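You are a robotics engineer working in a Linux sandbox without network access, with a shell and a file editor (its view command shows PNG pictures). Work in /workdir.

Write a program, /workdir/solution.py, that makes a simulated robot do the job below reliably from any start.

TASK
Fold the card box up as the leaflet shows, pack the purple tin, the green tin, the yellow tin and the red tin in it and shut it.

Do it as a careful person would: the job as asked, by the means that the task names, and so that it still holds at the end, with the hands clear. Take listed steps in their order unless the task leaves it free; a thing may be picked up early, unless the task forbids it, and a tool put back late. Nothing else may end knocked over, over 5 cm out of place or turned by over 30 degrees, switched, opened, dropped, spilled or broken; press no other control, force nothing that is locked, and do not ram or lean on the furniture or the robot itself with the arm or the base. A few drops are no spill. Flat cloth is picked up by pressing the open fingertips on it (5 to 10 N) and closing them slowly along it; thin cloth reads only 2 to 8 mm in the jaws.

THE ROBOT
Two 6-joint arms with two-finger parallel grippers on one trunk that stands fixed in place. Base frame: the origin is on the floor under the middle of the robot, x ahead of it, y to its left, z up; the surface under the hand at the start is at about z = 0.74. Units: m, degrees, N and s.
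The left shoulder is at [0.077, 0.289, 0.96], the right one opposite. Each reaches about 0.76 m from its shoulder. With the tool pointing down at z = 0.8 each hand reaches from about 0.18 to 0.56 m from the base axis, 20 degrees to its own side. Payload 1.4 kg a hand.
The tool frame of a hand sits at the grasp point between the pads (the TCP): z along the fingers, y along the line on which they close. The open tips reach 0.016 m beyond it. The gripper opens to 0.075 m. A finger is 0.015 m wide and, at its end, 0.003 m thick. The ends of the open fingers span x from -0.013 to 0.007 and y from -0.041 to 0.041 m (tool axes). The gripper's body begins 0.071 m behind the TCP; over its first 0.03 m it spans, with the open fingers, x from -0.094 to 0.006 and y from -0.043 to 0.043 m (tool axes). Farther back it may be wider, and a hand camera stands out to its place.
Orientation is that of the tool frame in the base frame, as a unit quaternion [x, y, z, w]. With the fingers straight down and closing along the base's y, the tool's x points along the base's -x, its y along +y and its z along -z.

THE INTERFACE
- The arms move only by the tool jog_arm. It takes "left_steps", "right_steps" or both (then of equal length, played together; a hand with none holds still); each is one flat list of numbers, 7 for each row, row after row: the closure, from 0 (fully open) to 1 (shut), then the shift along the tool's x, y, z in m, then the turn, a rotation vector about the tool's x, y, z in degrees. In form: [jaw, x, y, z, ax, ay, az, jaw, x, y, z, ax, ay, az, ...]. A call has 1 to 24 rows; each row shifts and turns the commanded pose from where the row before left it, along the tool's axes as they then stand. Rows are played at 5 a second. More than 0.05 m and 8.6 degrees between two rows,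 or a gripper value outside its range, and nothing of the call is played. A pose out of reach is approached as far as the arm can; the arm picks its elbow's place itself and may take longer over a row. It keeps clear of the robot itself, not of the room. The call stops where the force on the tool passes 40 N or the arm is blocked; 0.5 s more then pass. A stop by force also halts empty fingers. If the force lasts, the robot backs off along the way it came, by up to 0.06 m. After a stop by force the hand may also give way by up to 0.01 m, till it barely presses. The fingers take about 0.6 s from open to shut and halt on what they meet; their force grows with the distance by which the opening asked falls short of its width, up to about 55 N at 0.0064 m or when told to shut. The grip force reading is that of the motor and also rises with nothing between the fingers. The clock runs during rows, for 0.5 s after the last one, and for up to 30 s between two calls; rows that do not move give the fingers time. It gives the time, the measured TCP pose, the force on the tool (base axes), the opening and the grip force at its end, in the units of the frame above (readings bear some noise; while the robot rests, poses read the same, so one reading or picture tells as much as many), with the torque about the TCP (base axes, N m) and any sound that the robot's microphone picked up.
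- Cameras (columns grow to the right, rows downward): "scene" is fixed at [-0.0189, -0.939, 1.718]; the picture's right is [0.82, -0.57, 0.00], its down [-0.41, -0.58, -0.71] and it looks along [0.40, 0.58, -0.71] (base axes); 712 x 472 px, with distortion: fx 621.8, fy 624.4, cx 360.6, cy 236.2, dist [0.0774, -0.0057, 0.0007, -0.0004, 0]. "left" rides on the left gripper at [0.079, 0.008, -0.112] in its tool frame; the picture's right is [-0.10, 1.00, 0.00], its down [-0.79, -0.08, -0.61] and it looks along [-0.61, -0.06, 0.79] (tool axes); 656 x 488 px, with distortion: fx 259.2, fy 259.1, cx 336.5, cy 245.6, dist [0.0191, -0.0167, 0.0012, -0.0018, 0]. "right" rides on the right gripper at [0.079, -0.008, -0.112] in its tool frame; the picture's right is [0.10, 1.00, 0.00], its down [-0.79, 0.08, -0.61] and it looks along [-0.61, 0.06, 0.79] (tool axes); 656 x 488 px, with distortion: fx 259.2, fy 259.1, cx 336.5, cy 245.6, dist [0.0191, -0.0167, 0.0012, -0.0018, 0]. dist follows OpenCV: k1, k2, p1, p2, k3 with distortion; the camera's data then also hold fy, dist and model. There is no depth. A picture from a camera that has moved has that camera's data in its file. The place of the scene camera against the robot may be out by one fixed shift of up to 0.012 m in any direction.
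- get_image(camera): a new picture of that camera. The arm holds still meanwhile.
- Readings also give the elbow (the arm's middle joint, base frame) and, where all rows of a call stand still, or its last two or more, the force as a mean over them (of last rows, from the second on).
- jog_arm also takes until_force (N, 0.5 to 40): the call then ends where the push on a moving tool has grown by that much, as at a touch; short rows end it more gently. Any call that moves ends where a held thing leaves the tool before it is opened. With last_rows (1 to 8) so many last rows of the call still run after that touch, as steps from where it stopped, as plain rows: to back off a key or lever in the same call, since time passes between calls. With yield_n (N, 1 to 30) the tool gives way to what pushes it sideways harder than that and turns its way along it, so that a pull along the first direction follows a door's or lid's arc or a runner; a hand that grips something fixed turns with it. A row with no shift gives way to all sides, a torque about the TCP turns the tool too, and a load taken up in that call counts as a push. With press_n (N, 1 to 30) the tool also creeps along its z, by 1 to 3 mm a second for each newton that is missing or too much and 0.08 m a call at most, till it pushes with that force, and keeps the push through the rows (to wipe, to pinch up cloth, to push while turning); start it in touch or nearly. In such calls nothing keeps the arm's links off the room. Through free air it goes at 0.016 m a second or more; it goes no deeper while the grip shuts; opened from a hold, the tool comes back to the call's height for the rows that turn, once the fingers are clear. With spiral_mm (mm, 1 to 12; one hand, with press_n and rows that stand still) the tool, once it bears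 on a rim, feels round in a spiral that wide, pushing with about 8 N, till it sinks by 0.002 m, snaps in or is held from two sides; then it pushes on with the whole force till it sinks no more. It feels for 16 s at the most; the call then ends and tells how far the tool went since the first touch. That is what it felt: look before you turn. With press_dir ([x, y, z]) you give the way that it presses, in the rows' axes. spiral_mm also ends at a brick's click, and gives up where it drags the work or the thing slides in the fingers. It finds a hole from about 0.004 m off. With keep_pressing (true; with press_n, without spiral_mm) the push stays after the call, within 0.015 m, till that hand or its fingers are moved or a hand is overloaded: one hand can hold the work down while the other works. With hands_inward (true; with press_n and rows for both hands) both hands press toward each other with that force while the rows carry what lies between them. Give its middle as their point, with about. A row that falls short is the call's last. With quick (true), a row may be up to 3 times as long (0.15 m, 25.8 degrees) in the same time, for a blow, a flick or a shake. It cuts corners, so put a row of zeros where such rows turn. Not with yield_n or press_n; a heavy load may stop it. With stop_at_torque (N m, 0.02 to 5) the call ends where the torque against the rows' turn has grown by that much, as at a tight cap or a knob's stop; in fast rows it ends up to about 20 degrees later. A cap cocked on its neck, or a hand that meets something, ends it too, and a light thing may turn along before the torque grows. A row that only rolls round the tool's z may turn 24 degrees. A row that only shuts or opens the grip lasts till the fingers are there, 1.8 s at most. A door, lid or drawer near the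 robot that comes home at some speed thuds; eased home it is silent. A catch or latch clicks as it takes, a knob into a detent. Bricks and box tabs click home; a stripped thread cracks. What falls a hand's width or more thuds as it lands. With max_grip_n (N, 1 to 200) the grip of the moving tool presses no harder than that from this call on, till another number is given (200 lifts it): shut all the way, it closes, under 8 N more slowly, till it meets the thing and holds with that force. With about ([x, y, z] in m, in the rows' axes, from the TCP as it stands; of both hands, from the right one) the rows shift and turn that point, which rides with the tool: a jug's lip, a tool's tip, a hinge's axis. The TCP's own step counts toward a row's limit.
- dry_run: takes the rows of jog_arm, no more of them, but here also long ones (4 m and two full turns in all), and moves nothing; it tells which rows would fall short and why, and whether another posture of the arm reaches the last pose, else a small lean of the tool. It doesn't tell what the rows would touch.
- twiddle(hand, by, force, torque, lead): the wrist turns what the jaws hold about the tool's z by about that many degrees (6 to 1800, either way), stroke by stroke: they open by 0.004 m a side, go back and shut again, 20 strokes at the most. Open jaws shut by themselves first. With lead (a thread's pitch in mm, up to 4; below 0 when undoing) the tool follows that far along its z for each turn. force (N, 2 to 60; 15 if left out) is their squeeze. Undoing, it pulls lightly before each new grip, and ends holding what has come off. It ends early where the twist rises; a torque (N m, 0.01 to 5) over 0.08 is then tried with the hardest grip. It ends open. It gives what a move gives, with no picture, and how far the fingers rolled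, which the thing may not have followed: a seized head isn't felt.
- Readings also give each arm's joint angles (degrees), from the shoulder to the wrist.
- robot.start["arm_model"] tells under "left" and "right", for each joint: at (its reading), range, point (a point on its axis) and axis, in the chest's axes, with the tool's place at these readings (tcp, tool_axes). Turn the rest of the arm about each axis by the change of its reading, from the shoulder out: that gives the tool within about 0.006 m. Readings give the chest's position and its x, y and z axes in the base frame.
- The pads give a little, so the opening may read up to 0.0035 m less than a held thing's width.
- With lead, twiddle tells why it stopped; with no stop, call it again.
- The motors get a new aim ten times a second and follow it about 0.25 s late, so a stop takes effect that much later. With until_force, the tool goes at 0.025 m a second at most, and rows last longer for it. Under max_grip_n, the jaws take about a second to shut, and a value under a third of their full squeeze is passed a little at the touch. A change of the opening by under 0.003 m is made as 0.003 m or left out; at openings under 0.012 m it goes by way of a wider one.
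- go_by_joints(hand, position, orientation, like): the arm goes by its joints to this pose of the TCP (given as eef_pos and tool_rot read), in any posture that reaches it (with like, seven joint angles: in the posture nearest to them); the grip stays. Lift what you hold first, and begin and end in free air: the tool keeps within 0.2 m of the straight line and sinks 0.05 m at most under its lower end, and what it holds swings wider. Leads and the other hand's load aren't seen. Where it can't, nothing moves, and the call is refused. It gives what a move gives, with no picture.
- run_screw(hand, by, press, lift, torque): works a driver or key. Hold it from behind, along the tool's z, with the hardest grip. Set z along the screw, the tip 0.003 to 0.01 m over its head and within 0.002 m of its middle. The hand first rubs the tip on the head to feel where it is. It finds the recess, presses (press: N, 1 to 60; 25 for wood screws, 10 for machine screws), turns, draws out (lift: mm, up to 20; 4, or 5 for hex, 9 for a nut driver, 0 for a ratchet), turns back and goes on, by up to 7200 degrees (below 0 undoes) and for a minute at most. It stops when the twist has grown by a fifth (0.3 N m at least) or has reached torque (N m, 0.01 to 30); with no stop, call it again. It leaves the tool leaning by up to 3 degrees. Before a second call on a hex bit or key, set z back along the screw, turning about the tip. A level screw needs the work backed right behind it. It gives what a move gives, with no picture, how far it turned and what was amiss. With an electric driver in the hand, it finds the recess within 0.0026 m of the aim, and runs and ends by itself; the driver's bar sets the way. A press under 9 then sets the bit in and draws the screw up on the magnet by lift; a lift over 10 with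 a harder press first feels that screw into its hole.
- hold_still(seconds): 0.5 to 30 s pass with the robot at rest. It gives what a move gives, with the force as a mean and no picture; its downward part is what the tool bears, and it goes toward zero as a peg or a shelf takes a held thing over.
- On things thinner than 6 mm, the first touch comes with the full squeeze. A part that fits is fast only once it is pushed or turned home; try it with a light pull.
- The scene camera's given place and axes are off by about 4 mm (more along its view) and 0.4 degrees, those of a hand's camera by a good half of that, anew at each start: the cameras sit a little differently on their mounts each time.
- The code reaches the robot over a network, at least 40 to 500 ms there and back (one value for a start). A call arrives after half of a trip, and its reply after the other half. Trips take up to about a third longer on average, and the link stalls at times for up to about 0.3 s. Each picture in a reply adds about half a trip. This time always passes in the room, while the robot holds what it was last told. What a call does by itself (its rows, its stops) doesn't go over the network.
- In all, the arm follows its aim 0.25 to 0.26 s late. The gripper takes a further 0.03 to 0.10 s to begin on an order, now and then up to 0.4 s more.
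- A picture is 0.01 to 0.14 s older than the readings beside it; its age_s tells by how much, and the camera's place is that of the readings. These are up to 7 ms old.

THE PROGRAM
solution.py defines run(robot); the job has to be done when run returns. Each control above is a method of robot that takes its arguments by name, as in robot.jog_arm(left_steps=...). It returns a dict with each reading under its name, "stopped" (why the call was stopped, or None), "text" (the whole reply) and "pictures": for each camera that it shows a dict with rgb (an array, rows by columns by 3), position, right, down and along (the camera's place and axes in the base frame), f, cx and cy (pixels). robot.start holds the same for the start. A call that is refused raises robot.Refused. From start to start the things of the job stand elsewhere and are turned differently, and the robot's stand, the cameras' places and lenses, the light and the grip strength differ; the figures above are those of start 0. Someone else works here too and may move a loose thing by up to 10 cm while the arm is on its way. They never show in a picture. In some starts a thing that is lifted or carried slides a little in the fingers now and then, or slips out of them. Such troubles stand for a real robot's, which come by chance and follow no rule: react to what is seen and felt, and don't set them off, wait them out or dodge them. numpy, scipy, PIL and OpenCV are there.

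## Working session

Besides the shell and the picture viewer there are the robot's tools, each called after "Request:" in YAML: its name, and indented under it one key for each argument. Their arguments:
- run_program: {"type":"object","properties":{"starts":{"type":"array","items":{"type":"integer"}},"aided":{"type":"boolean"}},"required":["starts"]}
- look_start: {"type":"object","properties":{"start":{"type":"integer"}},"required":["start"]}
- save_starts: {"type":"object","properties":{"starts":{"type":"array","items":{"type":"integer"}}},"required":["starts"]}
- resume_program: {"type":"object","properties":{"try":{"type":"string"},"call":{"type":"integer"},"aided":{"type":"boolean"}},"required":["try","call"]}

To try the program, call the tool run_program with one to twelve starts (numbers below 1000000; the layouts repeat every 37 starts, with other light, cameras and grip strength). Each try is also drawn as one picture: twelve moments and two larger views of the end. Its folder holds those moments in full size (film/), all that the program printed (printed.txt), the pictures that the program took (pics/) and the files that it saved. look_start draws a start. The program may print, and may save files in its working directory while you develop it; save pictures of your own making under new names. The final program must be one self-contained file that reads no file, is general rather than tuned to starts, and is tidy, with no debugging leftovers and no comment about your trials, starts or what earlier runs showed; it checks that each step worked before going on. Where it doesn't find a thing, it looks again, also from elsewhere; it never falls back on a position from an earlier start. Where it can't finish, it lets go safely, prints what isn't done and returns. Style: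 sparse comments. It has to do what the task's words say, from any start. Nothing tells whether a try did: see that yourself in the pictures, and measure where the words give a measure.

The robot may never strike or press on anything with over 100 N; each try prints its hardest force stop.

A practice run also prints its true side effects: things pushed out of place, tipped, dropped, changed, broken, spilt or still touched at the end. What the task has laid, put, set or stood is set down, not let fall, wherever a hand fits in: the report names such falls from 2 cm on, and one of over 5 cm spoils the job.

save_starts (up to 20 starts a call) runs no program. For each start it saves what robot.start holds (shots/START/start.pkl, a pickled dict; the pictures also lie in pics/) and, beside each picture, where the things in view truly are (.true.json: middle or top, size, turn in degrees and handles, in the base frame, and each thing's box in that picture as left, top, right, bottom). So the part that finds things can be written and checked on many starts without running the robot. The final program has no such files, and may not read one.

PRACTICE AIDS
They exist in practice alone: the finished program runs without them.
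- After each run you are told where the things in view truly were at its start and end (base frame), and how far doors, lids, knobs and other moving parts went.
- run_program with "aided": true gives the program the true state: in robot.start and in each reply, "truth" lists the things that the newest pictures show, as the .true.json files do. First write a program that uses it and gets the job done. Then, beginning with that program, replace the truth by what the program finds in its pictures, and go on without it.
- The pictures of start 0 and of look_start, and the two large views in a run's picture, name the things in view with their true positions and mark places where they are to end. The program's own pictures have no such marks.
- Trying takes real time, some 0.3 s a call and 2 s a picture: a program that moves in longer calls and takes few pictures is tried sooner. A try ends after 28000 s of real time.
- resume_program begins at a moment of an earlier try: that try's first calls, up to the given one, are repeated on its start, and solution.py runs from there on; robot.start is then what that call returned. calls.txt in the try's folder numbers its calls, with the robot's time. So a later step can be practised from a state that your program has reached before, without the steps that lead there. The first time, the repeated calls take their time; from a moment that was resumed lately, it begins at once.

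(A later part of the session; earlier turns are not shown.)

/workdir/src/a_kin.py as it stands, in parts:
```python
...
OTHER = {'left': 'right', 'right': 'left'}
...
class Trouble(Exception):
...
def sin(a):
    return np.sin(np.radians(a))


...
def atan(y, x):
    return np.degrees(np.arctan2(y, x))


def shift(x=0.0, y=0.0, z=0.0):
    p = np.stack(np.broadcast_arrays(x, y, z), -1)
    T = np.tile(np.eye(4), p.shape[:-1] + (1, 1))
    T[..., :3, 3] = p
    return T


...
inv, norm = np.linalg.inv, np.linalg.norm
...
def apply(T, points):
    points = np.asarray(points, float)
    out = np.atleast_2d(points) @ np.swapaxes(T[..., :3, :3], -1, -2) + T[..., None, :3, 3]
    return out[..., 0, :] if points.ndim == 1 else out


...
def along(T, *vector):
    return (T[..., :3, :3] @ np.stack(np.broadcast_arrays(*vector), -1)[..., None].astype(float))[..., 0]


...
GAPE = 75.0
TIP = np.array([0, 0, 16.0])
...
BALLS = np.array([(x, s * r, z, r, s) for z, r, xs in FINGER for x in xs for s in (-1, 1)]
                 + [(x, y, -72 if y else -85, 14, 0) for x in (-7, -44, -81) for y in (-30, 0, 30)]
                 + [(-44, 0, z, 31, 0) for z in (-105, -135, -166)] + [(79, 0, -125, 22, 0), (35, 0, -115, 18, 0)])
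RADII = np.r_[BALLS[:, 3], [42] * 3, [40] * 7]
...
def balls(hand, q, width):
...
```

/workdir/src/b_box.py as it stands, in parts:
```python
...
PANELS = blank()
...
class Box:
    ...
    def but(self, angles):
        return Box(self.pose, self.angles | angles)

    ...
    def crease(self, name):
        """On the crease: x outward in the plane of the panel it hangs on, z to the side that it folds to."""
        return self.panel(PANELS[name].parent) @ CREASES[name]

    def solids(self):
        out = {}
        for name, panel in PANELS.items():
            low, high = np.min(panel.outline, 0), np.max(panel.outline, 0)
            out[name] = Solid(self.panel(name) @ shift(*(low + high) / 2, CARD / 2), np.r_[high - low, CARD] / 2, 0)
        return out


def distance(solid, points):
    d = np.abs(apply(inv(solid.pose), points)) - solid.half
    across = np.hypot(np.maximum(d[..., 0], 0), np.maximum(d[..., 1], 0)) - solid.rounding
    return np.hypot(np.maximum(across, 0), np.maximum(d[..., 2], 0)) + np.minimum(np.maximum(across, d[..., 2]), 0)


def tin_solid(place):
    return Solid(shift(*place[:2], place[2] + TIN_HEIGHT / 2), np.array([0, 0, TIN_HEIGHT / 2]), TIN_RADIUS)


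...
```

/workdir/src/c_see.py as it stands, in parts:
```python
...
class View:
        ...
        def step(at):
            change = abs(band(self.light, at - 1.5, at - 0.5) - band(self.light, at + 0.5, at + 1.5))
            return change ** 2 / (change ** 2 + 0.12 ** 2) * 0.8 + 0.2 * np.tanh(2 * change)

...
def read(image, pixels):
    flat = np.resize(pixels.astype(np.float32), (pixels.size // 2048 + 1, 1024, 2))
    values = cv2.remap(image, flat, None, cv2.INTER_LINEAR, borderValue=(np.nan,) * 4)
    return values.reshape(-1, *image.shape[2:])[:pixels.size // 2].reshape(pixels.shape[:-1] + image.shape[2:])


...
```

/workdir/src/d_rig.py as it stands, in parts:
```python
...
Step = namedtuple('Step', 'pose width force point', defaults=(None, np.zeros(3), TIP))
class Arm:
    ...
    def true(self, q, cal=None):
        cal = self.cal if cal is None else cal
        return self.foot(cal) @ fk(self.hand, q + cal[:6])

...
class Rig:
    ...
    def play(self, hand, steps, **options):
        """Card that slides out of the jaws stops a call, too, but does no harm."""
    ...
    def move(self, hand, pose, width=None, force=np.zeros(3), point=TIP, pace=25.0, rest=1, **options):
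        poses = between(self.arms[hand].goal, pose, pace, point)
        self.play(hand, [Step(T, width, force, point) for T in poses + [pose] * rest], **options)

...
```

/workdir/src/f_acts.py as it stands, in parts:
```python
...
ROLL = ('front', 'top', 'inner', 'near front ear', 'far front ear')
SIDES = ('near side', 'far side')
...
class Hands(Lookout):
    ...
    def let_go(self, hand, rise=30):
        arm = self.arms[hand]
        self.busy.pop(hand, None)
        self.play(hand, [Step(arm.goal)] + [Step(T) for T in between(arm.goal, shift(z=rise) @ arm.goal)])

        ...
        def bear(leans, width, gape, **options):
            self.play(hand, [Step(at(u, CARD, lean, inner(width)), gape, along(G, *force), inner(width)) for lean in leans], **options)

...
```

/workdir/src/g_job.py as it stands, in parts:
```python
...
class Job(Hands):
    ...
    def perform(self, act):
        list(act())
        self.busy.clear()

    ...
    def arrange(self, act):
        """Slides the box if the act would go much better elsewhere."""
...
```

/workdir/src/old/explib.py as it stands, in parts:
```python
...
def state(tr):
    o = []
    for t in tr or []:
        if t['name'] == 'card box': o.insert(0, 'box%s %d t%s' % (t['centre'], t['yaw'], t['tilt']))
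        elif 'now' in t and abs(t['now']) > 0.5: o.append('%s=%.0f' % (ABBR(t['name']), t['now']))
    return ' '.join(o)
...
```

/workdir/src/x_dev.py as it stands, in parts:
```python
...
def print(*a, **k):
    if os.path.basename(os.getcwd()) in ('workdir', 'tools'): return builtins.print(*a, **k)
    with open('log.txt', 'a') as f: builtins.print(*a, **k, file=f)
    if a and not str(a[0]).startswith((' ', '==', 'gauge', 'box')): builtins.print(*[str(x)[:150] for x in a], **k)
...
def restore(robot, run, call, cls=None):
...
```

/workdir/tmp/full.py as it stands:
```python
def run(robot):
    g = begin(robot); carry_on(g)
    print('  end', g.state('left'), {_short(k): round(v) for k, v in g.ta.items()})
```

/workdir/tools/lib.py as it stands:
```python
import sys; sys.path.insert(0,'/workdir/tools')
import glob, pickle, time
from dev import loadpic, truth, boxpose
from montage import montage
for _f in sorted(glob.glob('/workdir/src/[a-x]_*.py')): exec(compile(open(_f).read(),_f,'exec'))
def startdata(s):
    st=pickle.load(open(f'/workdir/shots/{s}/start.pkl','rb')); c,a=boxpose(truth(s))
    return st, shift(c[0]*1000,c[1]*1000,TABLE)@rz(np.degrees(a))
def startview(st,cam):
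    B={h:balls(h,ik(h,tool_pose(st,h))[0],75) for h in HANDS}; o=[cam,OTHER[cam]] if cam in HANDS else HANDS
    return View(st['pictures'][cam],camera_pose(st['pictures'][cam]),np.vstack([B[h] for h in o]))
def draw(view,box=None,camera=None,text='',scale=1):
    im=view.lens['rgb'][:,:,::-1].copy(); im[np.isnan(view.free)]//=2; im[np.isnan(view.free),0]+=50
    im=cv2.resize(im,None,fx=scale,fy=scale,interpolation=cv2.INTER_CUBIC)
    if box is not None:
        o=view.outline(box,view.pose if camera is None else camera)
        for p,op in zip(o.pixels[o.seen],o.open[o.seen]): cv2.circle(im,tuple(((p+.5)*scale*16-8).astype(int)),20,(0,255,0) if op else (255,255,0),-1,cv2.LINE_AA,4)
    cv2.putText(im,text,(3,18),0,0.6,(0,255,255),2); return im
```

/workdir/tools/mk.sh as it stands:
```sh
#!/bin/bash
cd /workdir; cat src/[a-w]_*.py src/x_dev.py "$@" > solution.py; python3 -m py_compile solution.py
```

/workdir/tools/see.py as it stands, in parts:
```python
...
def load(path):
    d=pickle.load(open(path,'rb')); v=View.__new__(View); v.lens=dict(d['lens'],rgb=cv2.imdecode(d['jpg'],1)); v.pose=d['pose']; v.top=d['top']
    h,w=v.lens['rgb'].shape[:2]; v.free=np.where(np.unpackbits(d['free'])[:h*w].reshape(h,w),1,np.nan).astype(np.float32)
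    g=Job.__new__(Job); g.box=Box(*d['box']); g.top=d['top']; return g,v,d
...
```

```bash
cd /workdir; sed -n '/== fold the near side/,/== fold the inner/p' runs/093_start23/log.txt | grep "plan fold\|  v \|hold\|lag\|worked\|over\|route" | sed 's/  */ /g; s/\[ /[/g; s/\. / /g; s/\.\]/]/g' | sed -n 2,24p | cut -c1-110; cat > tmp/t.py <<'E'
import sys; sys.argv=['x']; __name__='t'
exec(open('/workdir/tools/see.py').read())
class R: start={}
g=restore(R,'093_start0',283); d=pickle.load(open('/workdir/runs/093_start0/see_0296.pkl','rb')); g.box=Box(*d['box'])
a=g.arms['left']; q=np.array([-47,34,137,-25,1,110.])
for q in (q,):
    c=a.balls(q,0); print('tip',apply(inv(g.box.pose)@a.true(q),TIP).round())
    for n,s in (g.fixtures|{n:tin_solid(p) for n,p in g.tins.items()}|g.box.solids()).items():
        gap=distance(s,c)-RADII; i=gap.argmin()
        if gap[i]<35: print(n,'%.0f'%gap[i],i,BALLS[i] if i<len(BALLS) else '')
E
OMP_NUM_THREADS=1 python3 tmp/t.py
```

```text
 plan fold the near side 0.99 cost 0.73 work 1.50 hold 1.27 gap 0.99
 v [50] facing [1] lean [-15] cant [-10] wide [1]
 hold left [-14 56 2] tilt 12 [-0 -0 -27]
 lag right 8 [10 -2 1] [9 1 -2]
 lag right 10 [9 -0 3] [8 -1 -0]
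 lag right 12 [10 1 4] [9 -2 -0]
 over d(2 -1 1.2) ns=142 nfe=-17 nbe=-17
 worked 0 [0 0 -1] [4 0 1] [-60.3 62.6 26.3]
 worked d(2 0 1.2) ns=79 nfe=-4 nbe=-4 [0 0 -1] [4 0 1] [-61.1 62.7 27.1]
 plan fold the near side 1.02 cost 0.73 work 1.50 hold 1.23 gap 1.02
 v [50] facing [1] lean [-15] cant [-10] wide [1]
 hold left [-12 60 2] tilt 12 [-4 3 -26]
 lag right 0 [-19 2 -5] [4 -0 -3]
 lag right 2 [-11 1 -2] [2 0 -3]
 lag right 4 [9 -0 4] [2 0 -3]
 lag right 6 [13 -0 1] [4 4 -17]
 lag right 8 [15 -1 -3] [9 8 -29]
 lag right 10 [16 -1 -2] [9 7 -30]
 over d(-0 -1 0.4) ns=126 ffe=-11
 worked 0 [1 0 -1] [3 1 -1] [-54.2 62.8 22.8]
 worked d(-0 -1 0.4) ns=79 ffe=-11 [1 0 -1] [3 1 -1] [-54.2 62.7 22.9]
 plan fold the near side 1.00 cost 0.73 work 1.50 hold 1.23 gap 1.00
 v [50] facing [1] lean [-15] cant [-10] wide [1]
tip [  0. 206.   9.]
table 7 4 [-6.  -1.8 14.   1.8 -1. ]
purple 20 18 [ 2.5 -4.5 -9.   4.5 -1. ]
inner 12 5 [-6.   1.8 14.   1.8  1. ]
```

```bash
cd /workdir; tools/e <<'E'
cut('d', "        self.move(hand, shift(z=7) @ pose, pace=7, rest=2)", "        raise Trouble(f'the {hand} hand felt nothing", '''        self.move(hand, shift(z=7) @ pose, pace=7, rest=2)
        free, sag = arm.force[2], apply(arm.pose, point)[2] - apply(pose, point)[2] - 7
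        for height in (3.5, 1.5, -0.5, -2.5, -5, -8, -12, -16):
            self.move(hand, shift(z=height) @ pose, rest=2)
            found = apply(arm.pose, point)[2] - apply(pose, point)[2]
            # A leaning tool gives way before much force shows.
            if arm.force[2] < free - 3.5 or found - height > max(sag, 0) + 4.5:
                print('  land', hand, height, 'F %.1f -> %.1f' % (free, arm.force[2]), (apply(arm.pose, point) - apply(pose, point)).round(1), 'sag %.1f' % sag)  #d
                return found
''')
sub('f', """            lack = np.clip(push + arm.force[2], -9, 9)
""", """            lack = np.clip(push + arm.force[2], -9, min(9, push + 8 + arm.step.force[2]))
""")
sub('f', "self.box.but({'top': 0}).crease(name)", "self.box.but(dict(top=0, back=0, lid=0)).crease(name)")
sub('e', """        return {name: 3 for name in bent} | {name: 4 for name in loose}
""", """        return {name: 3 for name in bent + ['lid'] * ('back' in bent)} | {name: 4 for name in loose}
""")
sub('e', """        self.box = Box(fit.box.pose, {name: max(float(angle), -40 if name.endswith('ear') else 0) for name, angle in fit.box.angles.items()})
""", """        least = {name: -40 if name.endswith('ear') else 0 for name in PANELS} | (dict(back=0.5, lid=-5) if self.box.angles['back'] else {})
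        self.box = Box(fit.box.pose, {name: max(float(angle), least[name]) for name, angle in fit.box.angles.items()})
""")
sub('f', """            force[2] -= 0.5 * np.clip(31 + arm.force[2], -6, 6)
            bear([lean - 3.3, lean - 1.6, lean, lean], arm.width, 0, max_grip_n=9.5 + n % 2 * 0.5)
""", """            force[2] -= 0.5 * np.clip(31 + arm.force[2], -6, 4) if lean < 14 else -2
            bear([lean - 3.3, lean - 1.6, lean, lean], arm.width, 0, max_grip_n=(11.5 if lean < 14 else 9.3) + n % 2 * 0.3)
""")
sub('f', "before, force[0] = arm.width, -np.clip(lean + 1, 0, 5)", "before, force[0] = arm.width, -np.clip(lean + 2, 0, 5)")
sub('f', """        way = np.array(way)
""", """        way = np.array(way)

        def eased(rest):
            \"\"\"A crease that has been bent before resists only by degrees.\"\"\"
            return np.clip((atan(way[:, 1], way[:, 0]) - rest) / 50, 0.15, 1)[:, None]

        way[:, 2:] *= eased(rest) if rest > 45 else 1
""")
sub('f', "np.interp(u, (-30, 0, 35), (14, 35, GAPE))", "np.interp(u, (-30, 0, 35), (30, 48, GAPE))")
sub('f', "9 * wide * (low - GAPE * sin(lean) < 6)", "9 * wide * (min(low - GAPE * sin(lean), way[-1, 1] - 30 * sin(lean)) < 6)", 0) if 0 else None
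sub('f', "9 * wide * (low - GAPE * sin(lean) < 6)", "9 * wide * (np.minimum(low - GAPE * sin(lean), way[-1, 1] - 30 * sin(lean)) < 6)")
cut('f', "        again = there[-6:]", "        self.let_go(OTHER[hand])\n\n    def fold_ear", '''        again = [step._replace(force=share * step.force + share ** 3 * bias) for step, share in zip(there, eased(85))][-6:]
        again += [again[-1]._replace(force=again[-1].force + along(G, 0, 0, -5))] * 4
        arm = self.arms[hand]
        for more in (parent == 'base', parent == 'base', False):
            if apply(inv(G) @ arm.pose, there[-1].point)[0] < way[-1, 0] - 15:
                print('  slipped over')  #d
                self.play(hand, [Step(shift(z=z) @ arm.pose) for z in (20, 40, 60)])
                break
            self.play(hand, home[:6] + again if more else home)
            if not more:
                break
            print('  worked', self.state('scene'), arm.force.round(), bias.round(), apply(inv(G) @ arm.pose, there[-1].point).round(1))  #d
''')
sub('f', "np.linspace(rest, 93, 21)", "np.linspace(rest, 90, 21)")
E
sed -n '/def sweep/,/def fold_ear/p' src/f_acts.py | tail -24 | cut -c1-150
```

```text
        yield
        print('  v', v[i], 'facing', facing[i], 'lean', lean[i], 'cant', cant[i], 'wide', wide[i])  #d
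        G = self.approach(hand, shift(z=35) @ poses[i, 0], gape[i, 0]) @ G
        self.hold(OTHER[hand], pose, 25, along(G, 2, 0, 0))
        there, home = ([Step(*step) for step in zip(*steps(rows, i))] for rows in (way, back))
        self.play(hand, [Step(shift(z=z) @ there[0].pose) for z in (16, 6)] + there[:5])
        bias = self.follow(hand, there[5:] + there[-1:] * 2)
        print('  over', self.state('scene'))  #d
        # A crease that has been worked hard springs back less.
        again = [step._replace(force=share * step.force + share ** 3 * bias) for step, share in zip(there, eased(85))][-6:]
        again += [again[-1]._replace(force=again[-1].force + along(G, 0, 0, -5))] * 4
        arm = self.arms[hand]
        for more in (parent == 'base', parent == 'base', False):
            if apply(inv(G) @ arm.pose, there[-1].point)[0] < way[-1, 0] - 15:
                print('  slipped over')  #d
                self.play(hand, [Step(shift(z=z) @ arm.pose) for z in (20, 40, 60)])
                break
            self.play(hand, home[:6] + again if more else home)
            if not more:
                break
            print('  worked', self.state('scene'), arm.force.round(), bias.round(), apply(inv(G) @ arm.pose, there[-1].point).round(1))  #d
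        self.let_go(OTHER[hand])

    def fold_ear(self, name, most):
```

```bash
cd /workdir; tools/e <<'E'
cut('f', "        arm = self.arms[hand]\n        for more in", "        self.let_go(OTHER[hand])\n\n    def fold_ear", '''        arm = self.arms[hand]
        for stroke in [home[:6] + again] * 2 * (parent == 'base') + [home]:
            if apply(inv(G) @ arm.pose, there[-1].point)[0] < way[-1, 0] - 15:
                print('  slipped over')  #d
                self.move(hand, shift(z=60) @ arm.pose)
                break
            self.play(hand, stroke)
            if stroke is not home: print('  worked', self.state('scene'), arm.force.round(), bias.round(), apply(inv(G) @ arm.pose, there[-1].point).round(1))  #d
''')
E
cat > tools/br.sh <<'E'
#!/bin/bash
# tools/br.sh RUN: one line per act
grep -v "^  cal \|^  seek\|^  edge\|checkpoint\|^  astray\|^  lag\|^   lag\|^  plan\|^  v \|^  tilt\|^  hold\|^  land\|^  roll \|^  why\|^  held\|^  ready\|^  push \|^  off\|^  down l\|^gauge\|^ slid" /workdir/runs/$1/log.txt | sed 's/  */ /g; s/\[ /[/g; s/\. / /g; s/\.\]/]/g; s/== fold the/==/; s/inspect/I/; s/ fix \[[^]]*\]//; s/ d([^)]*)~\?//; s/ left / l /; s/ right / r /' | grep -v "^ look #" | sed -n "/${2:-.}/,\$p" | cut -c1-${3:-95} | awk '/^==/ {printf "\n%s", $0; next} {printf " |%s", $0}'; echo
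E
chmod +x tools/br.sh; tools/mk.sh tmp/full.py; OMP_NUM_THREADS=1 timeout 500 python3 tools/plan.py 0 2>&1 | tail -3 | cut -c1-400
```

```text
 0 478 -191  -8 lf211 | ->400,-188,-5 ->440,-80,5 ->400,-68,-5 ->400,28,-5 YT:0.3 -F570,77
```

Request:
run_program:
  starts: [0,15,4]
  aided: true

```text
start 0: the program ran to its end; ended at 1502 s after 816 calls; force stops 1, the hardest at 43 N; side effects: none; picture: runs/094_start0/film.png
truly, at the start (base frame, m): card box middle [0.478, -0.191, 0.741], turned 172.0 degrees; purple tin middle [0.391, 0.068, 0.75], turned -131.0 degrees; card box inside top [0.478, -0.193, 0.743], turned 172.0 degrees; green tin middle [0.489, 0.053, 0.75], turned 19.0 degrees; yellow tin middle [0.579, 0.068, 0.75], turned -36.0 degrees; red tin middle [0.672, 0.023, 0.75], turned -106.0 degrees; card box right side middle [0.367, -0.175, 0.741], turned to 0.0 degrees (shut 90.0, open 0.0); card box right front ear middle [0.383, -0.064, 0.741], turned to -0.0 degrees (shut 90.0, open 0.0); card box right back ear middle [0.351, -0.286, 0.741], turned to 0.0 degrees (shut 90.0, open 0.0); card box front wall middle [0.494, -0.08, 0.741], turned to -0.0 degrees (shut 90.0, open 0.0); card box back wall middle [0.462, -0.302, 0.741], turned to -0.0 degrees (shut 90.0, open 0.0); card box wall top middle [0.498, -0.051, 0.741], turned to -0.0 degrees (shut 90.0, open 0.0); card box inner wall middle [0.502, -0.023, 0.741], turned to -0.0 degrees (shut 90.0, open 0.0); card box right lid wing middle [0.346, -0.397, 0.741], turned to 0.0 degrees (shut 90.0, open 0.0); card box left side middle [0.589, -0.207, 0.741], turned to 0.0 degrees (shut 90.0, open 0.0); card box lid middle [0.447, -0.408, 0.741], turned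 to 0.0 degrees (shut 90.0, open 0.0)
truly, at the end (base frame, m): card box middle [0.401, -0.08, 0.741], turned 176.0 degrees; purple tin middle [0.364, -0.118, 0.753], turned -159.0 degrees; card box inside top [0.401, -0.082, 0.743], turned 176.0 degrees; green tin middle [0.488, 0.079, 0.75], turned 11.0 degrees; yellow tin middle [0.579, 0.068, 0.75], turned -36.0 degrees; red tin middle [0.672, 0.023, 0.75], turned -106.0 degrees; card box lid flap middle [0.383, -0.345, 0.878], turned to 61.7 degrees (shut 90.0, open 0.0); card box left lid wing middle [0.468, -0.275, 0.831], turned to 96.1 degrees (shut 90.0, open 0.0); card box lid middle [0.388, -0.278, 0.813], turned to -0.1 degrees (shut 90.0, open 0.0); card box wall top middle [0.406, 0.003, 0.793], turned to 88.9 degrees (shut 90.0, open 0.0); card box front wall middle [0.406, 0.006, 0.767], turned to 89.4 degrees (shut 90.0, open 0.0); card box left side middle [0.487, -0.086, 0.767], turned to 89.1 degrees (shut 90.0, open 0.0); card box right lid wing middle [0.308, -0.265, 0.832], turned to 95.0 degrees (shut 90.0, open 0.0); card box left back ear middle [0.453, -0.17, 0.767], turned to 84.1 degrees (shut 90.0, open 0.0); box leaflet middle [0.785, -0.252, 0.873], turned -93.0 degrees; card box back wall middle [0.394, -0.188, 0.755], turned to 32.7 degrees (shut 90.0, open 0.0)
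truly, parts that move: card box right side turns from 90 (shut) to 0 (open) degrees: 0 at the start, 0 to 144.1 on the way, 89.1 at the end; card box right front ear turns from 90 (shut) to 0 (open) degrees: -0 at the start, -21.1 to 151.4 on the way, 89.6 at the end; card box right back ear turns from 90 (shut) to 0 (open) degrees: 0 at the start, -21.1 to 156.9 on the way, 84.1 at the end; card box front wall turns from 90 (shut) to 0 (open) degrees: -0 at the start, -0.1 to 91.1 on the way, 89.4 at the end; card box back wall turns from 90 (shut) to 0 (open) degrees: -0 at the start, -0.9 to 90.6 on the way, 32.7 at the end; card box wall top turns from 90 (shut) to 0 (open) degrees: -0 at the start, -0 to 95.1 on the way, 88.9 at the end; card box inner wall turns from 90 (shut) to 0 (open) degrees: -0 at the start, -0.1 to 122 on the way, 90.3 at the end; card box right lid wing turns from 90 (shut) to 0 (open) degrees: 0 at the start, 0 to 169.9 on the way, 95 at the end
STOP left left hand out of reach, approached as far as the arm can: row 8 (row 8: the arm would meet the other arm; short by 0.011 m and 5.0 degrees)
STOP right stopped in row 3 (right hand): the force on the tool passed its limit at 43 N (the readings are from after the stop); the commanded pose is now the me
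fold the far side: the right arm was stopped
STOP left left hand out of reach, approached as far as the arm can: row 3 (row 3: the arm would meet the other arm; short by 0.003 m and 0.0 degrees)
fold the front wall: the left arm was stopped
STOP left left hand out of reach, approached as far as the arm can: row 1 (row 1: the arm would meet the other arm; short by 0.012 m and 0.0 degrees)
STOP right right hand out of reach, approached as far as the arm can: row 12 (row 12: the arm would meet the other arm; short by 0.011 m and 5.0 degrees)
STOP left left hand out of reach, approached as far as the arm can: row 1 (row 1: the arm would meet the other arm; short by 0.009 m and 1.0 degrees)
STOP right right hand out of reach, approached as far as the arm can: row 1 (row 1: the arm would meet the other arm; short by 0.005 m and 3.0 degrees)
STOP right right hand out of reach, approached as far as the arm can: row 3 (row 3: joint 4 at its end (1 is at the shoulder); short by 0.005 m and 0.0 degrees)
pack the purple tin: the left arm was stopped
NOT DONE pack the purple tin found no purple tin

start 15: the program ran to its end; ended at 1267 s after 619 calls; force stops 1, the hardest at 46 N; side effects: none; picture: runs/094_start15/film.png
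truly, at the start (base frame, m): card box middle [0.5, -0.054, 0.741], turned 179.0 degrees; purple tin middle [0.346, 0.116, 0.75], turned 6.0 degrees; card box inside top [0.5, -0.055, 0.743], turned 179.0 degrees; green tin middle [0.472, 0.21, 0.75], turned -113.0 degrees; yellow tin middle [0.314, 0.211, 0.75], turned -19.0 degrees; red tin middle [0.602, 0.204, 0.75], turned -91.0 degrees; card box right side middle [0.388, -0.051, 0.741], turned to 0.0 degrees (shut 90.0, open 0.0); card box right back ear middle [0.386, -0.163, 0.741], turned to 0.0 degrees (shut 90.0, open 0.0); card box right front ear middle [0.39, 0.061, 0.741], turned to -0.0 degrees (shut 90.0, open 0.0); card box inner wall middle [0.503, 0.116, 0.741], turned to -0.0 degrees (shut 90.0, open 0.0); card box wall top middle [0.503, 0.087, 0.741], turned to -0.0 degrees (shut 90.0, open 0.0); card box front wall middle [0.502, 0.059, 0.741], turned to -0.0 degrees (shut 90.0, open 0.0); card box right lid wing middle [0.393, -0.274, 0.741], turned to 0.0 degrees (shut 90.0, open 0.0); card box back wall middle [0.497, -0.166, 0.741], turned to -0.0 degrees (shut 90.0, open 0.0); card box left front ear middle [0.614, 0.056, 0.741], turned to -0.0 degrees (shut 90.0, open 0.0); card box lid middle [0.495, -0.273, 0.741], turned to 0.0 degrees (shut 90.0, open 0.0)
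truly, at the end (base frame, m): card box middle [0.376, -0.108, 0.742], turned -179.0 degrees; purple tin middle [0.346, 0.116, 0.75], turned 6.0 degrees; card box inside top [0.376, -0.11, 0.743], turned -179.0 degrees; green tin middle [0.472, 0.21, 0.75], turned -113.0 degrees; yellow tin middle [0.314, 0.211, 0.75], turned -19.0 degrees; red tin middle [0.602, 0.204, 0.75], turned -91.0 degrees; card box inner wall middle [0.375, 0.02, 0.807], turned to 41.7 degrees (shut 90.0, open 0.0); card box right front ear middle [0.313, -0.021, 0.772], turned to 80.5 degrees (shut 90.0, open 0.0); card box wall top middle [0.375, 0.017, 0.779], turned to 4.0 degrees (shut 90.0, open 0.0); card box front wall middle [0.375, -0.003, 0.759], turned to 43.7 degrees (shut 90.0, open 0.0); card box left front ear middle [0.437, -0.024, 0.772], turned to 88.3 degrees (shut 90.0, open 0.0); card box right side middle [0.285, -0.11, 0.767], turned to 80.1 degrees (shut 90.0, open 0.0); card box right back ear middle [0.286, -0.221, 0.766], turned to -2.6 degrees (shut 90.0, open 0.0); card box back wall middle [0.378, -0.221, 0.742], turned to -0.0 degrees (shut 90.0, open 0.0); card box left side middle [0.467, -0.107, 0.767], turned to 80.1 degrees (shut 90.0, open 0.0); card box left back ear middle [0.469, -0.219, 0.767], turned to -1.0 degrees (shut 90.0, open 0.0)
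truly, parts that move: card box right side turns from 90 (shut) to 0 (open) degrees: 0 at the start, 0 to 142.3 on the way, 80.1 at the end; card box right back ear turns from 90 (shut) to 0 (open) degrees: 0 at the start, -16.5 to 0.1 on the way, -2.6 at the end; card box right front ear turns from 90 (shut) to 0 (open) degrees: -0 at the start, -16.5 to 150.3 on the way, 80.5 at the end; card box inner wall turns from 90 (shut) to 0 (open) degrees: -0 at the start, -0.1 to 81.4 on the way, 41.7 at the end; card box wall top turns from 90 (shut) to 0 (open) degrees: -0 at the start, -0 to 17.5 on the way, 4 at the end; card box front wall turns from 90 (shut) to 0 (open) degrees: -0 at the start, -0.1 to 93.9 on the way, 43.7 at the end; card box right lid wing turns from 90 (shut) to 0 (open) degrees: 0 at the start, 0 to 0.2 on the way, 0.2 at the end; card box back wall turns from 90 (shut) to 0 (open) degrees: -0 at the start, -0.8 to 1.4 on the way, -0 at the end
fold the near side: the right hand is held up
fold the far side: the right hand is held up
fold the far front ear: the left hand is held up
fold the front wall: the left hand is held up
fold the front wall: the left hand is held up
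fold the front wall: the front wall is not between the fingers
fold the front wall: the left hand is held up
STOP left stopped in row 2 (left hand): the force on the tool passed its limit at 46 N (the readings are from after the stop); the commanded pose is now the mea
fold the front wall: the left arm was stopped
NOT DONE fold the front wall it did not work out

start 4: the program ran to its end; ended at 795 s after 346 calls; force stops 1, the hardest at 49 N; side effects: none; picture: runs/094_start4/film.png
truly, at the start (base frame, m): card box middle [0.363, 0.025, 0.741], turned 177.0 degrees; purple tin middle [0.281, 0.276, 0.75], turned -167.0 degrees; card box inside top [0.363, 0.023, 0.743], turned 177.0 degrees; green tin middle [0.483, 0.276, 0.75], turned 5.0 degrees; yellow tin middle [0.37, 0.259, 0.75], turned 4.0 degrees; red tin middle [0.57, 0.284, 0.75], turned 176.0 degrees; card box right side middle [0.251, 0.031, 0.741], turned to 0.0 degrees (shut 90.0, open 0.0); card box right back ear middle [0.245, -0.081, 0.741], turned to 0.0 degrees (shut 90.0, open 0.0); card box back wall middle [0.357, -0.087, 0.741], turned to -0.0 degrees (shut 90.0, open 0.0); card box right front ear middle [0.256, 0.143, 0.741], turned to -0.0 degrees (shut 90.0, open 0.0); card box front wall middle [0.368, 0.137, 0.741], turned to -0.0 degrees (shut 90.0, open 0.0); card box right lid wing middle [0.25, -0.192, 0.741], turned to 0.0 degrees (shut 90.0, open 0.0); card box lid middle [0.351, -0.194, 0.741], turned to 0.0 degrees (shut 90.0, open 0.0); card box left side middle [0.475, 0.019, 0.741], turned to 0.0 degrees (shut 90.0, open 0.0); card box wall top middle [0.37, 0.166, 0.741], turned to -0.0 degrees (shut 90.0, open 0.0); card box left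 back ear middle [0.469, -0.092, 0.741], turned to 0.0 degrees (shut 90.0, open 0.0)
truly, at the end (base frame, m): card box middle [0.408, 0.007, 0.742], turned 173.0 degrees; purple tin middle [0.281, 0.276, 0.75], turned -167.0 degrees; card box inside top [0.408, 0.006, 0.743], turned 173.0 degrees; green tin middle [0.483, 0.276, 0.75], turned 5.0 degrees; yellow tin middle [0.37, 0.259, 0.75], turned 4.0 degrees; red tin middle [0.57, 0.284, 0.75], turned 176.0 degrees; card box inner wall middle [0.423, 0.131, 0.803], turned to 56.6 degrees (shut 90.0, open 0.0); card box wall top middle [0.424, 0.135, 0.776], turned to 8.3 degrees (shut 90.0, open 0.0); card box front wall middle [0.421, 0.113, 0.758], turned to 39.2 degrees (shut 90.0, open 0.0); card box right front ear middle [0.359, 0.101, 0.77], turned to 81.6 degrees (shut 90.0, open 0.0); card box left front ear middle [0.479, 0.088, 0.77], turned to 80.1 degrees (shut 90.0, open 0.0); card box right side middle [0.32, 0.018, 0.767], turned to 84.3 degrees (shut 90.0, open 0.0); card box left side middle [0.497, -0.003, 0.767], turned to 82.7 degrees (shut 90.0, open 0.0); bronze sculpture middle [0.337, -0.653, 1.132], turned 180.0 degrees; card box lid flap middle [0.37, -0.312, 0.742], turned to 0.0 degrees (shut 90.0, open 0.0); box leaflet middle [0.675, 0.025, 0.873], turned -88.0 degrees
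truly, parts that move: card box right side turns from 90 (shut) to 0 (open) degrees: 0 at the start, 0 to 145.8 on the way, 84.3 at the end; card box right back ear turns from 90 (shut) to 0 (open) degrees: 0 at the start, -25.8 to 0 on the way, -9.8 at the end; card box back wall turns from 90 (shut) to 0 (open) degrees: -0 at the start, -0.4 to 0.5 on the way, -0 at the end; card box right front ear turns from 90 (shut) to 0 (open) degrees: -0 at the start, -25.9 to 152 on the way, 81.6 at the end; card box front wall turns from 90 (shut) to 0 (open) degrees: -0 at the start, -0.6 to 91 on the way, 39.2 at the end; card box right lid wing turns from 90 (shut) to 0 (open) degrees: 0 at the start, 0 to 0 on the way, 0 at the end; card box lid turns from 90 (shut) to 0 (open) degrees: 0 at the start, 0 to 0.1 on the way, 0 at the end; card box left side turns from 90 (shut) to 0 (open) degrees: 0 at the start, 0 to 142.9 on the way, 82.7 at the end
fold the front wall: the box has been moved
STOP left stopped in row 3 (left hand): the force on the tool passed its limit at 49 N (the readings are from after the stop); the commanded pose is now the mea
fold the front wall: the left arm was stopped
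fold the front wall: found no room for both hands to press the tabs home
fold the front wall: found no room for both hands to press the tabs home
fold the front wall: found no room for both hands to press the tabs home
STOP right right hand out of reach, approached as far as the arm can: row 2 (row 2: joint 4 at its end (1 is at the shoulder); short by 0.005 m and 0.0 degrees)
NOT DONE fold the front wall it did not work out
STOP right right hand out of reach, approached as far as the arm can: row 1 (row 1: joint 4 at its end (1 is at the shoulder); short by 0.009 m and 1.0 degrees)
```

```bash
cd /workdir; tools/br.sh 094_start15; grep -A14 "== fold the front wall" runs/094_start15/log.txt | grep "==\|  v \|lag\|plan\|look" | sed 's/  */ /g; s/\[ /[/g; s/\. / /g; s/\.\]/]/g' | cut -c1-100 | head -32
```

```text
 |box [497 -50] -1 top [[264.0, -471.0], [640.0, 275.0]]
== near side | u -18.1 [67 64 64 0 64 63 62 62 61 60 59] ns=44 | I #71 r 133/132 44/44 ns=17/18 nfe=-1/0 nbe=1/0
== near side |fold the near side: the r hand is held up | I #93 l 151/170 32/44 ns=27/27 nfe=-1/0 nbe=1/0
== near side | over ns=135 nbe=-2 | worked ns=140 nbe=-11 nfe=-11 [9 5 -18] [3 -1 1] [-33.5 49 29 ] | worked ns=142 nbe=-16 nfe=-16 [9 5 -19] [3 -1 1] [-37.4 48.5 28 ] | I #123 r 190/200 75/76 ns=83/83 nfe=-3/-2 nbe=-2/-2
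== far side | arrange -inf -> 0.14 ('near side', array([450., -32]), -10) | I #132 r 159/164  | u -20.4 [67 67 0 66 65 65 64 63 62 61] fs=44 | I #156 l 123/130 33/34 fs=18/18 ffe=0/0 fbe=-0/0
== far side | arrange -0.21 -> -0.09 ('near side', array([430., -104]), -10) | I #166 l 146/166  |fold the far side: the r hand is held up | I #194 l 98/130 43/44 fs=61/62 ffe=-1/-1 fbe=-1/0
== far side | over ffe=-56 fs=134 | worked ffe=-58 fs=136 [-9 5 -17] [-5 2 -0] [-24.5 -50.1 26.7] | worked ffe=-58 fbe=-5 fs=137 [-8 7 -18] [-5 2 -0] [-26.3 -49.5 25.7] | I #223 l 113/137 31/44 fs=79/81 ffe=-0/-31 fbe=-2/-1
== far side | over ffe=-43 fs=127 | worked ffe=-60 fs=135 [-11 5 -18] [-5 2 -1] [-22.7 -48.3 25.5] | worked ffe=-60 fs=136 [-9 5 -18] [-5 2 -1] [-27.1 -48.2 27 ] | I #252 l 80/106 33/44 fs=81/81 ffe=-0/-32 fbe=-1/-3~
== inner | u -18.3 [69 64 65 0 64 64 64 63 63 62 60 58] inner=40 top=12 ffe=-32 | I #277 l 183/217 27/32 inner=15/16 ffe=-0/-32
== inner | over inner=79 top=14 ffe=-32 | I #302 r 147/169 18/21 inner=41/40 ffe=-0/-32
== near front ear | over nfe=150 | I #328 l 164/225 12/23 nfe=81/80 | I #330 l 135/164 20/23 nfe=81/80
== far front ear | over ffe=-24 fs=88 | I #357 l 102/130 10/12 ffe=-27/-24~
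== far front ear |fold the far front ear: the l hand is held up | I #378 l 124/164 11/12 ffe=3/6
== far front ear | over ffe=162 fs=90 | I #403 l 129/151 19/23 ffe=89/88
== front wall | arrange -0.03 -> -0.05 ('near side', array([400., -104]), 0) | I #413 l 205/222 fbe=-4/-1 |fold the front wall: the l hand is held up | I l no fit | I #449 l 165/229 52/88 front=32/33 top=17/3 inner=86/37 ns=79/81 | I #451 l 66/112 15/26 front=28/40 top=9/3 inner=33/37 ns=86/81 fbe=-8/-1 | I #453 l 122/201 56/105 front=50/40 top=3/3 inner=25/35 | I #456 l 190/222 44/46 front=38/40 top=9/3 inner=31/35
== front wall |fold the front wall: the l hand is held up | I l no fit | I #491 l 130/190 67/96 front=40/53 top=18/4 inner=88/43 fbe=-4/-1
== front wall | rolled w 2.7 nfe=94 inner=38 top=4 fbe=-1 |fold the front wall: the front wall is not between the fingers | I #533 l 89/152 28/52 front=25/41 top=13/4 inner=51/38 fbe=-6/-1 | I #535 l 203/244 34/37 front=38/41 top=9/4 inner=33/38
== front wall | arrange -0.51 -> -0.65 None |fold the front wall: the l hand is held up | I #569 l 138/176 101/127 front=38/41 top=12/5 inner=62/44 fs=77/80
== front wall |STOP l stopped in row 2 (left hand): the force on the tool passed its limit at 46 N (the readin | at call 606 ['perform1688', 'act1788', 'roll_front1417', 'follow871'] q [-44 36 107 21 1 -49]  |fold the front wall: the l arm was stopped | I #614 l 130/165 103/125 front=44/44 top=5/4 inner=40/42 |NOT DONE fold the front wall it did not work out | end {'ns': 80, 'nbe': -3, 'nfe': 80, 'inner': 42, 'top': 4, 'front': 44, 'nw': 0, 'back': 0, '
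== fold the front wall
 plan slide the box 1.50 cost 0.00 left
 look #406 left 80/95 fix [-0.2 0.5 1.2] d(1 2 -0.1) 
 plan press the tabs home 0.49 cost 0.79 work 1.02 hold 1.50 gap 0.49
 plan fold the front wall 1.02 cost 0.24 work 1.02 hold 1.39 gap 1.35
 v [15] facing [-1] cant [0] [-45]
 look #415 left 168/218 fix [-2.6 1.2 1 ] d(2 -2 0.1) 
 lag left 0 [-2 5 -5] [3 -1 -2]
 lag left 2 [-3 6 -4] [0 -2 -0]
 lag left 28 [1 4 -8] [2 -7 -12]
 lag left 30 [1 7 -20] [-1 -9 -24]
== fold the front wall
 plan press the tabs home 0.68 cost 0.93 work 0.68 hold 1.24 gap 1.13
 plan fold the front wall 1.06 cost 0.51 work 1.06 hold 1.50 gap 1.27
 v [15] facing [-1] cant [0] [-45]
 look #458 left 155/211 fix [-3.2 -1.4 0.3] d(1 2 0.4) top=10/3 inner=32/35
 lag left 2 [-1 5 -5] [2 -0 -2]
 lag left 4 [-0 7 -6] [2 -2 -1]
 lag left 6 [0 6 -6] [-1 -1 0]
 lag left 14 [0 -5 9] [-0 -1 3]
 lag left 16 [-1 -4 6] [-0 -1 1]
 lag left 18 [2 -4 6] [-1 -1 1]
 lag left 28 [-0 3 -10] [-0 -6 -11]
 lag left 30 [1 4 -21] [-2 -11 -24]
== fold the front wall
 plan press the tabs home 0.86 cost 1.25 work 0.86 hold 0.91 gap 0.98
 plan fold the front wall 0.89 cost 0.58 work 0.89 hold 1.50 gap 0.95
 v [35] facing [-1] cant [0] [-34]
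 look #493 left 111/180 fix [-11 2.3 0.2] d(2 20 -0.1) front=39/34 top=17/3 inner=88/35 fs=76/80 fbe
 lag left 2 [-0 6 -7] [1 -1 -1]
 lag left 4 [2 6 -7] [-1 1 -1]
 lag left 6 [0 6 -6] [2 -0 -1]
```

```bash
cd /workdir; tools/br.sh 094_start4 "== far front ear"; sed -n '/== fold the front wall/,$p' runs/094_start4/log.txt | grep "==\|  v \|lag\|plan\|look\|hold\|at call" | sed 's/  */ /g; s/\[ /[/g; s/\. / /g; s/\.\]/]/g' | cut -c1-170 | head -22
```

```text
== far front ear | over fs=88 top=7 inner=46 ffe=152 | I #262 l 133/170 17/23 top=0/7 inner=52/46 ffe=79/80
== front wall | arrange -0.30 -> -0.08 None |fold the front wall: the box has been moved | I #270 r 146/167 35/43 front=-0/-1 top=8/4 inner=29/35
== front wall | arrange -2.95 -> -0.54 ('near side', array([400., -8]), -10) | I #280 l 180/228 top=8/4 inner=30/35 fs=78/81 |STOP l stopped in row 3 (left hand): the force on the tool passed its limit at 49 N (the readin | at call 310 ['perform1688', 'act1788', 'roll_front1417', 'follow871'] q [-34 30 123 6 -13 -24] |fold the front wall: the l arm was stopped | I #321 l 175/244 61/86 front=37/39 top=13/8 inner=70/57 fs=79/83
== front wall | arrange -inf -> -inf None |fold the front wall: found no room for both hands to press the tabs home | I #327 l 167/210 42/59 front=39/39 top=12/8 inner=53/57 fs=79/83
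== front wall | arrange -inf -> -inf None |fold the front wall: found no room for both hands to press the tabs home | I #333 l 108/134 48/59 front=40/39 top=13/8 inner=52/57
== front wall | arrange -inf -> -inf None |fold the front wall: found no room for both hands to press the tabs home |STOP r right hand out of reach, approached as far as the arm can: row 2 (row 2: joint 4 at its  | at call 337 ['front1790', 'until1681', 'withdraw888', 'move718'] q [-11 1 88 89 -0 -9] now [-1 | I #341 l 127/164 43/59 front=37/39 top=13/8 inner=56/57 |NOT DONE fold the front wall it did not work out |STOP r right hand out of reach, approached as far as the arm can: row 1 (row 1: joint 4 at its  | at call 345 ['run1989', 'carry_on1985', 'withdraw888', 'move718'] q [-12 1 87 89 0 -9] now [-1 | end top=8 {'ns': 84, 'nbe': -10, 'back': 0, 'nfe': 82, 'front': 39, 'nw': 0, 'lid': 0, 'fs': 8
== fold the front wall
 plan press the tabs home 0.62 cost 1.04 work 1.21 hold 0.62 gap 0.81
 plan fold the front wall 0.94 cost 0.28 work 0.94 hold 1.38 gap 0.95
 v [35] facing [-1] cant [0] [-34]
 look #264 left 141/203 fix [-25.9 25.2 0.8] d(2 -2 -0.0) top=0/5 inner=53/35
== fold the front wall
 plan slide the box 1.50 cost 0.07 left
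 look #273 left 105/117 fix [-3.2 2.3 -0.5] d(-2 1 -0.1) top=8/4 inner=29/35
 plan press the tabs home 0.76 cost 1.35 work 1.01 hold 0.81 gap 0.76
 plan fold the front wall 0.96 cost 0.44 work 0.96 hold 1.11 gap 1.22
 v [15] facing [-1] cant [0] [-45]
 look #282 left 164/220 fix [-4.5 2.5 0.4] d(0 -2 0.1) top=7/4 inner=30/35
 hold right [-21 -68 5] tilt 0 [-5 -2 -26]
 lag left 0 [1 7 -3] [-2 -1 2]
 lag left 2 [1 8 -3] [-2 -1 2]
 lag left 30 [-0 5 -11] [-0 -4 -16]
 lag left 32 [1 8 -15] [-1 -5 -25]
 lag left 34 [1 7 -16] [-2 -3 -27]
 lag left 36 [1 5 -13] [1 -0 -31]
 at call 310 ['perform1688', 'act1788', 'roll_front1417', 'follow871'] q [-34 30 123 6 -13 -24] now [-32 29 114 14 -6 -26] trunk 5.13 F [5 -3 -17] w 20
== fold the front wall
 plan press the tabs home -0.18 cost 1.29 work 0.31 hold 0.81 gap -0.18
```

```bash
cd /workdir; for r in 093_start0 093_start23 094_start0; do sed -n '/== fold the front wall/,/back ear/p' runs/$r/log.txt | grep "lag left\|  v \|rolled" | sed 's/  */ /g; s/\[ /[/g; s/\. / /g; s/\.\]/]/g; s/lag left//' | cut -c1-70 | tr '\n' ' '; echo; done; cat > tmp/r.py <<'E'
def run(robot):
    g = restore(robot, '094_start15', 403)
    g.arrange(g.roll_front)
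    g.verbose = 3; g.shots = (8, 12, 16, 20, 22, 24, 26, 28, 30, 32); g.watch = ROLL + SIDES
    try: g.perform(g.roll_front)
    except Trouble as t: print(t)
E
tools/mk.sh tmp/r.py
```

```text
 v [35] facing [-1] cant [-12] [-34]   0 [-1 5 -6] [3 -2 -2]   2 [-1 8 -8] [-1 -1 -1]   32 [-3 3 -10] [1 -2 -14]   34 [-3 2 -9] [1 -4 -16]   36 [-3 0 -7] [-1 -0 -13]  rolled w 9.2 d(-1 1 0.0) ns=88 nfe=90 front=90 top=58 inner=121 fs=88 
 v [15] facing [-1] cant [0] [-45]   2 [-3 6 -6] [2 -3 -2]   30 [2 4 -12] [-1 -9 -21]   32 [2 6 -15] [-3 -5 -24]   34 [3 4 -14] [-2 -3 -26]   36 [1 3 -15] [0 -1 -27]   38 [-1 1 -15] [6 -1 -27]  rolled w 8.7 d(2 0 0.9) ns=88 nfe=90 front=90 top=58 inner=121 fs=88  
 v [35] facing [-1] cant [0] [-34]   2 [-2 6 -6] [3 -3 -1]   30 [0 3 -13] [0 -7 -16]   32 [0 4 -17] [0 -6 -22]   34 [-0 5 -17] [-1 -3 -26]   36 [0 4 -17] [-0 -2 -26]   38 [-2 -0 -18] [4 -0 -26]   40 [-6 3 -16] [4 1 -18]  rolled w 10.2 d(-0 0 -0.4) ns=88 nfe=90 front=90 top=54 inner=122 fs= 
```

Request:
resume_program:
  try: "094_start15"
  call: 403
  aided: true

```text
start 15: the program ran to its end; ended at 901 s after 47 calls; force stops 0; side effects: tin box is still touched; tin box inner is still touched; tin box back is still touched; picture: runs/095_start15/film.png
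truly, at the start (base frame, m): card box middle [0.5, -0.054, 0.741], turned 179.0 degrees; purple tin middle [0.346, 0.116, 0.75], turned 6.0 degrees; card box inside top [0.5, -0.055, 0.743], turned 179.0 degrees; green tin middle [0.472, 0.21, 0.75], turned -113.0 degrees; yellow tin middle [0.314, 0.211, 0.75], turned -19.0 degrees; red tin middle [0.602, 0.204, 0.75], turned -91.0 degrees; card box right side middle [0.388, -0.051, 0.741], turned to 0.0 degrees (shut 90.0, open 0.0); card box right back ear middle [0.386, -0.163, 0.741], turned to 0.0 degrees (shut 90.0, open 0.0); card box right front ear middle [0.39, 0.061, 0.741], turned to -0.0 degrees (shut 90.0, open 0.0); card box inner wall middle [0.503, 0.116, 0.741], turned to -0.0 degrees (shut 90.0, open 0.0); card box wall top middle [0.503, 0.087, 0.741], turned to -0.0 degrees (shut 90.0, open 0.0); card box front wall middle [0.502, 0.059, 0.741], turned to -0.0 degrees (shut 90.0, open 0.0); card box right lid wing middle [0.393, -0.274, 0.741], turned to 0.0 degrees (shut 90.0, open 0.0); card box back wall middle [0.497, -0.166, 0.741], turned to -0.0 degrees (shut 90.0, open 0.0); card box left front ear middle [0.614, 0.056, 0.741], turned to -0.0 degrees (shut 90.0, open 0.0); card box lid middle [0.495, -0.273, 0.741], turned to 0.0 degrees (shut 90.0, open 0.0)
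truly, at the end (base frame, m): card box middle [0.41, -0.114, 0.741], turned 179.0 degrees; purple tin middle [0.346, 0.116, 0.75], turned 6.0 degrees; card box inside top [0.41, -0.115, 0.743], turned 179.0 degrees; green tin middle [0.472, 0.21, 0.75], turned -113.0 degrees; yellow tin middle [0.314, 0.211, 0.75], turned -19.0 degrees; red tin middle [0.602, 0.204, 0.75], turned -91.0 degrees; card box wall top middle [0.412, -0.031, 0.796], turned to 17.9 degrees (shut 90.0, open 0.0); card box inner wall middle [0.411, -0.057, 0.796], turned to 75.0 degrees (shut 90.0, open 0.0); card box right front ear middle [0.348, -0.04, 0.771], turned to 111.1 degrees (shut 90.0, open 0.0); card box front wall middle [0.412, -0.028, 0.767], turned to 93.4 degrees (shut 90.0, open 0.0); card box back wall middle [0.408, -0.226, 0.741], turned to 0.0 degrees (shut 90.0, open 0.0); card box right back ear middle [0.316, -0.223, 0.766], turned to -2.6 degrees (shut 90.0, open 0.0); card box right side middle [0.32, -0.112, 0.767], turned to 80.7 degrees (shut 90.0, open 0.0); card box left front ear middle [0.475, -0.041, 0.771], turned to 109.5 degrees (shut 90.0, open 0.0); card box left back ear middle [0.499, -0.227, 0.767], turned to -1.1 degrees (shut 90.0, open 0.0); card box left side middle [0.501, -0.115, 0.767], turned to 80.4 degrees (shut 90.0, open 0.0)
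truly, parts that move: card box right side turns from 90 (shut) to 0 (open) degrees: 0 at the start, 0 to 142.3 on the way, 80.7 at the end; card box right back ear turns from 90 (shut) to 0 (open) degrees: 0 at the start, -16.5 to 0.1 on the way, -2.6 at the end; card box right front ear turns from 90 (shut) to 0 (open) degrees: -0 at the start, -16.5 to 150.3 on the way, 111.1 at the end; card box inner wall turns from 90 (shut) to 0 (open) degrees: -0 at the start, -0.1 to 78.8 on the way, 75 at the end; card box wall top turns from 90 (shut) to 0 (open) degrees: -0 at the start, -0 to 17.9 on the way, 17.9 at the end; card box front wall turns from 90 (shut) to 0 (open) degrees: -0 at the start, -0.1 to 93.4 on the way, 93.4 at the end; card box right lid wing turns from 90 (shut) to 0 (open) degrees: 0 at the start, 0 to 0.1 on the way, 0.1 at the end; card box back wall turns from 90 (shut) to 0 (open) degrees: -0 at the start, -0.7 to 1.4 on the way, 0 at the end
the left hand is held up
```

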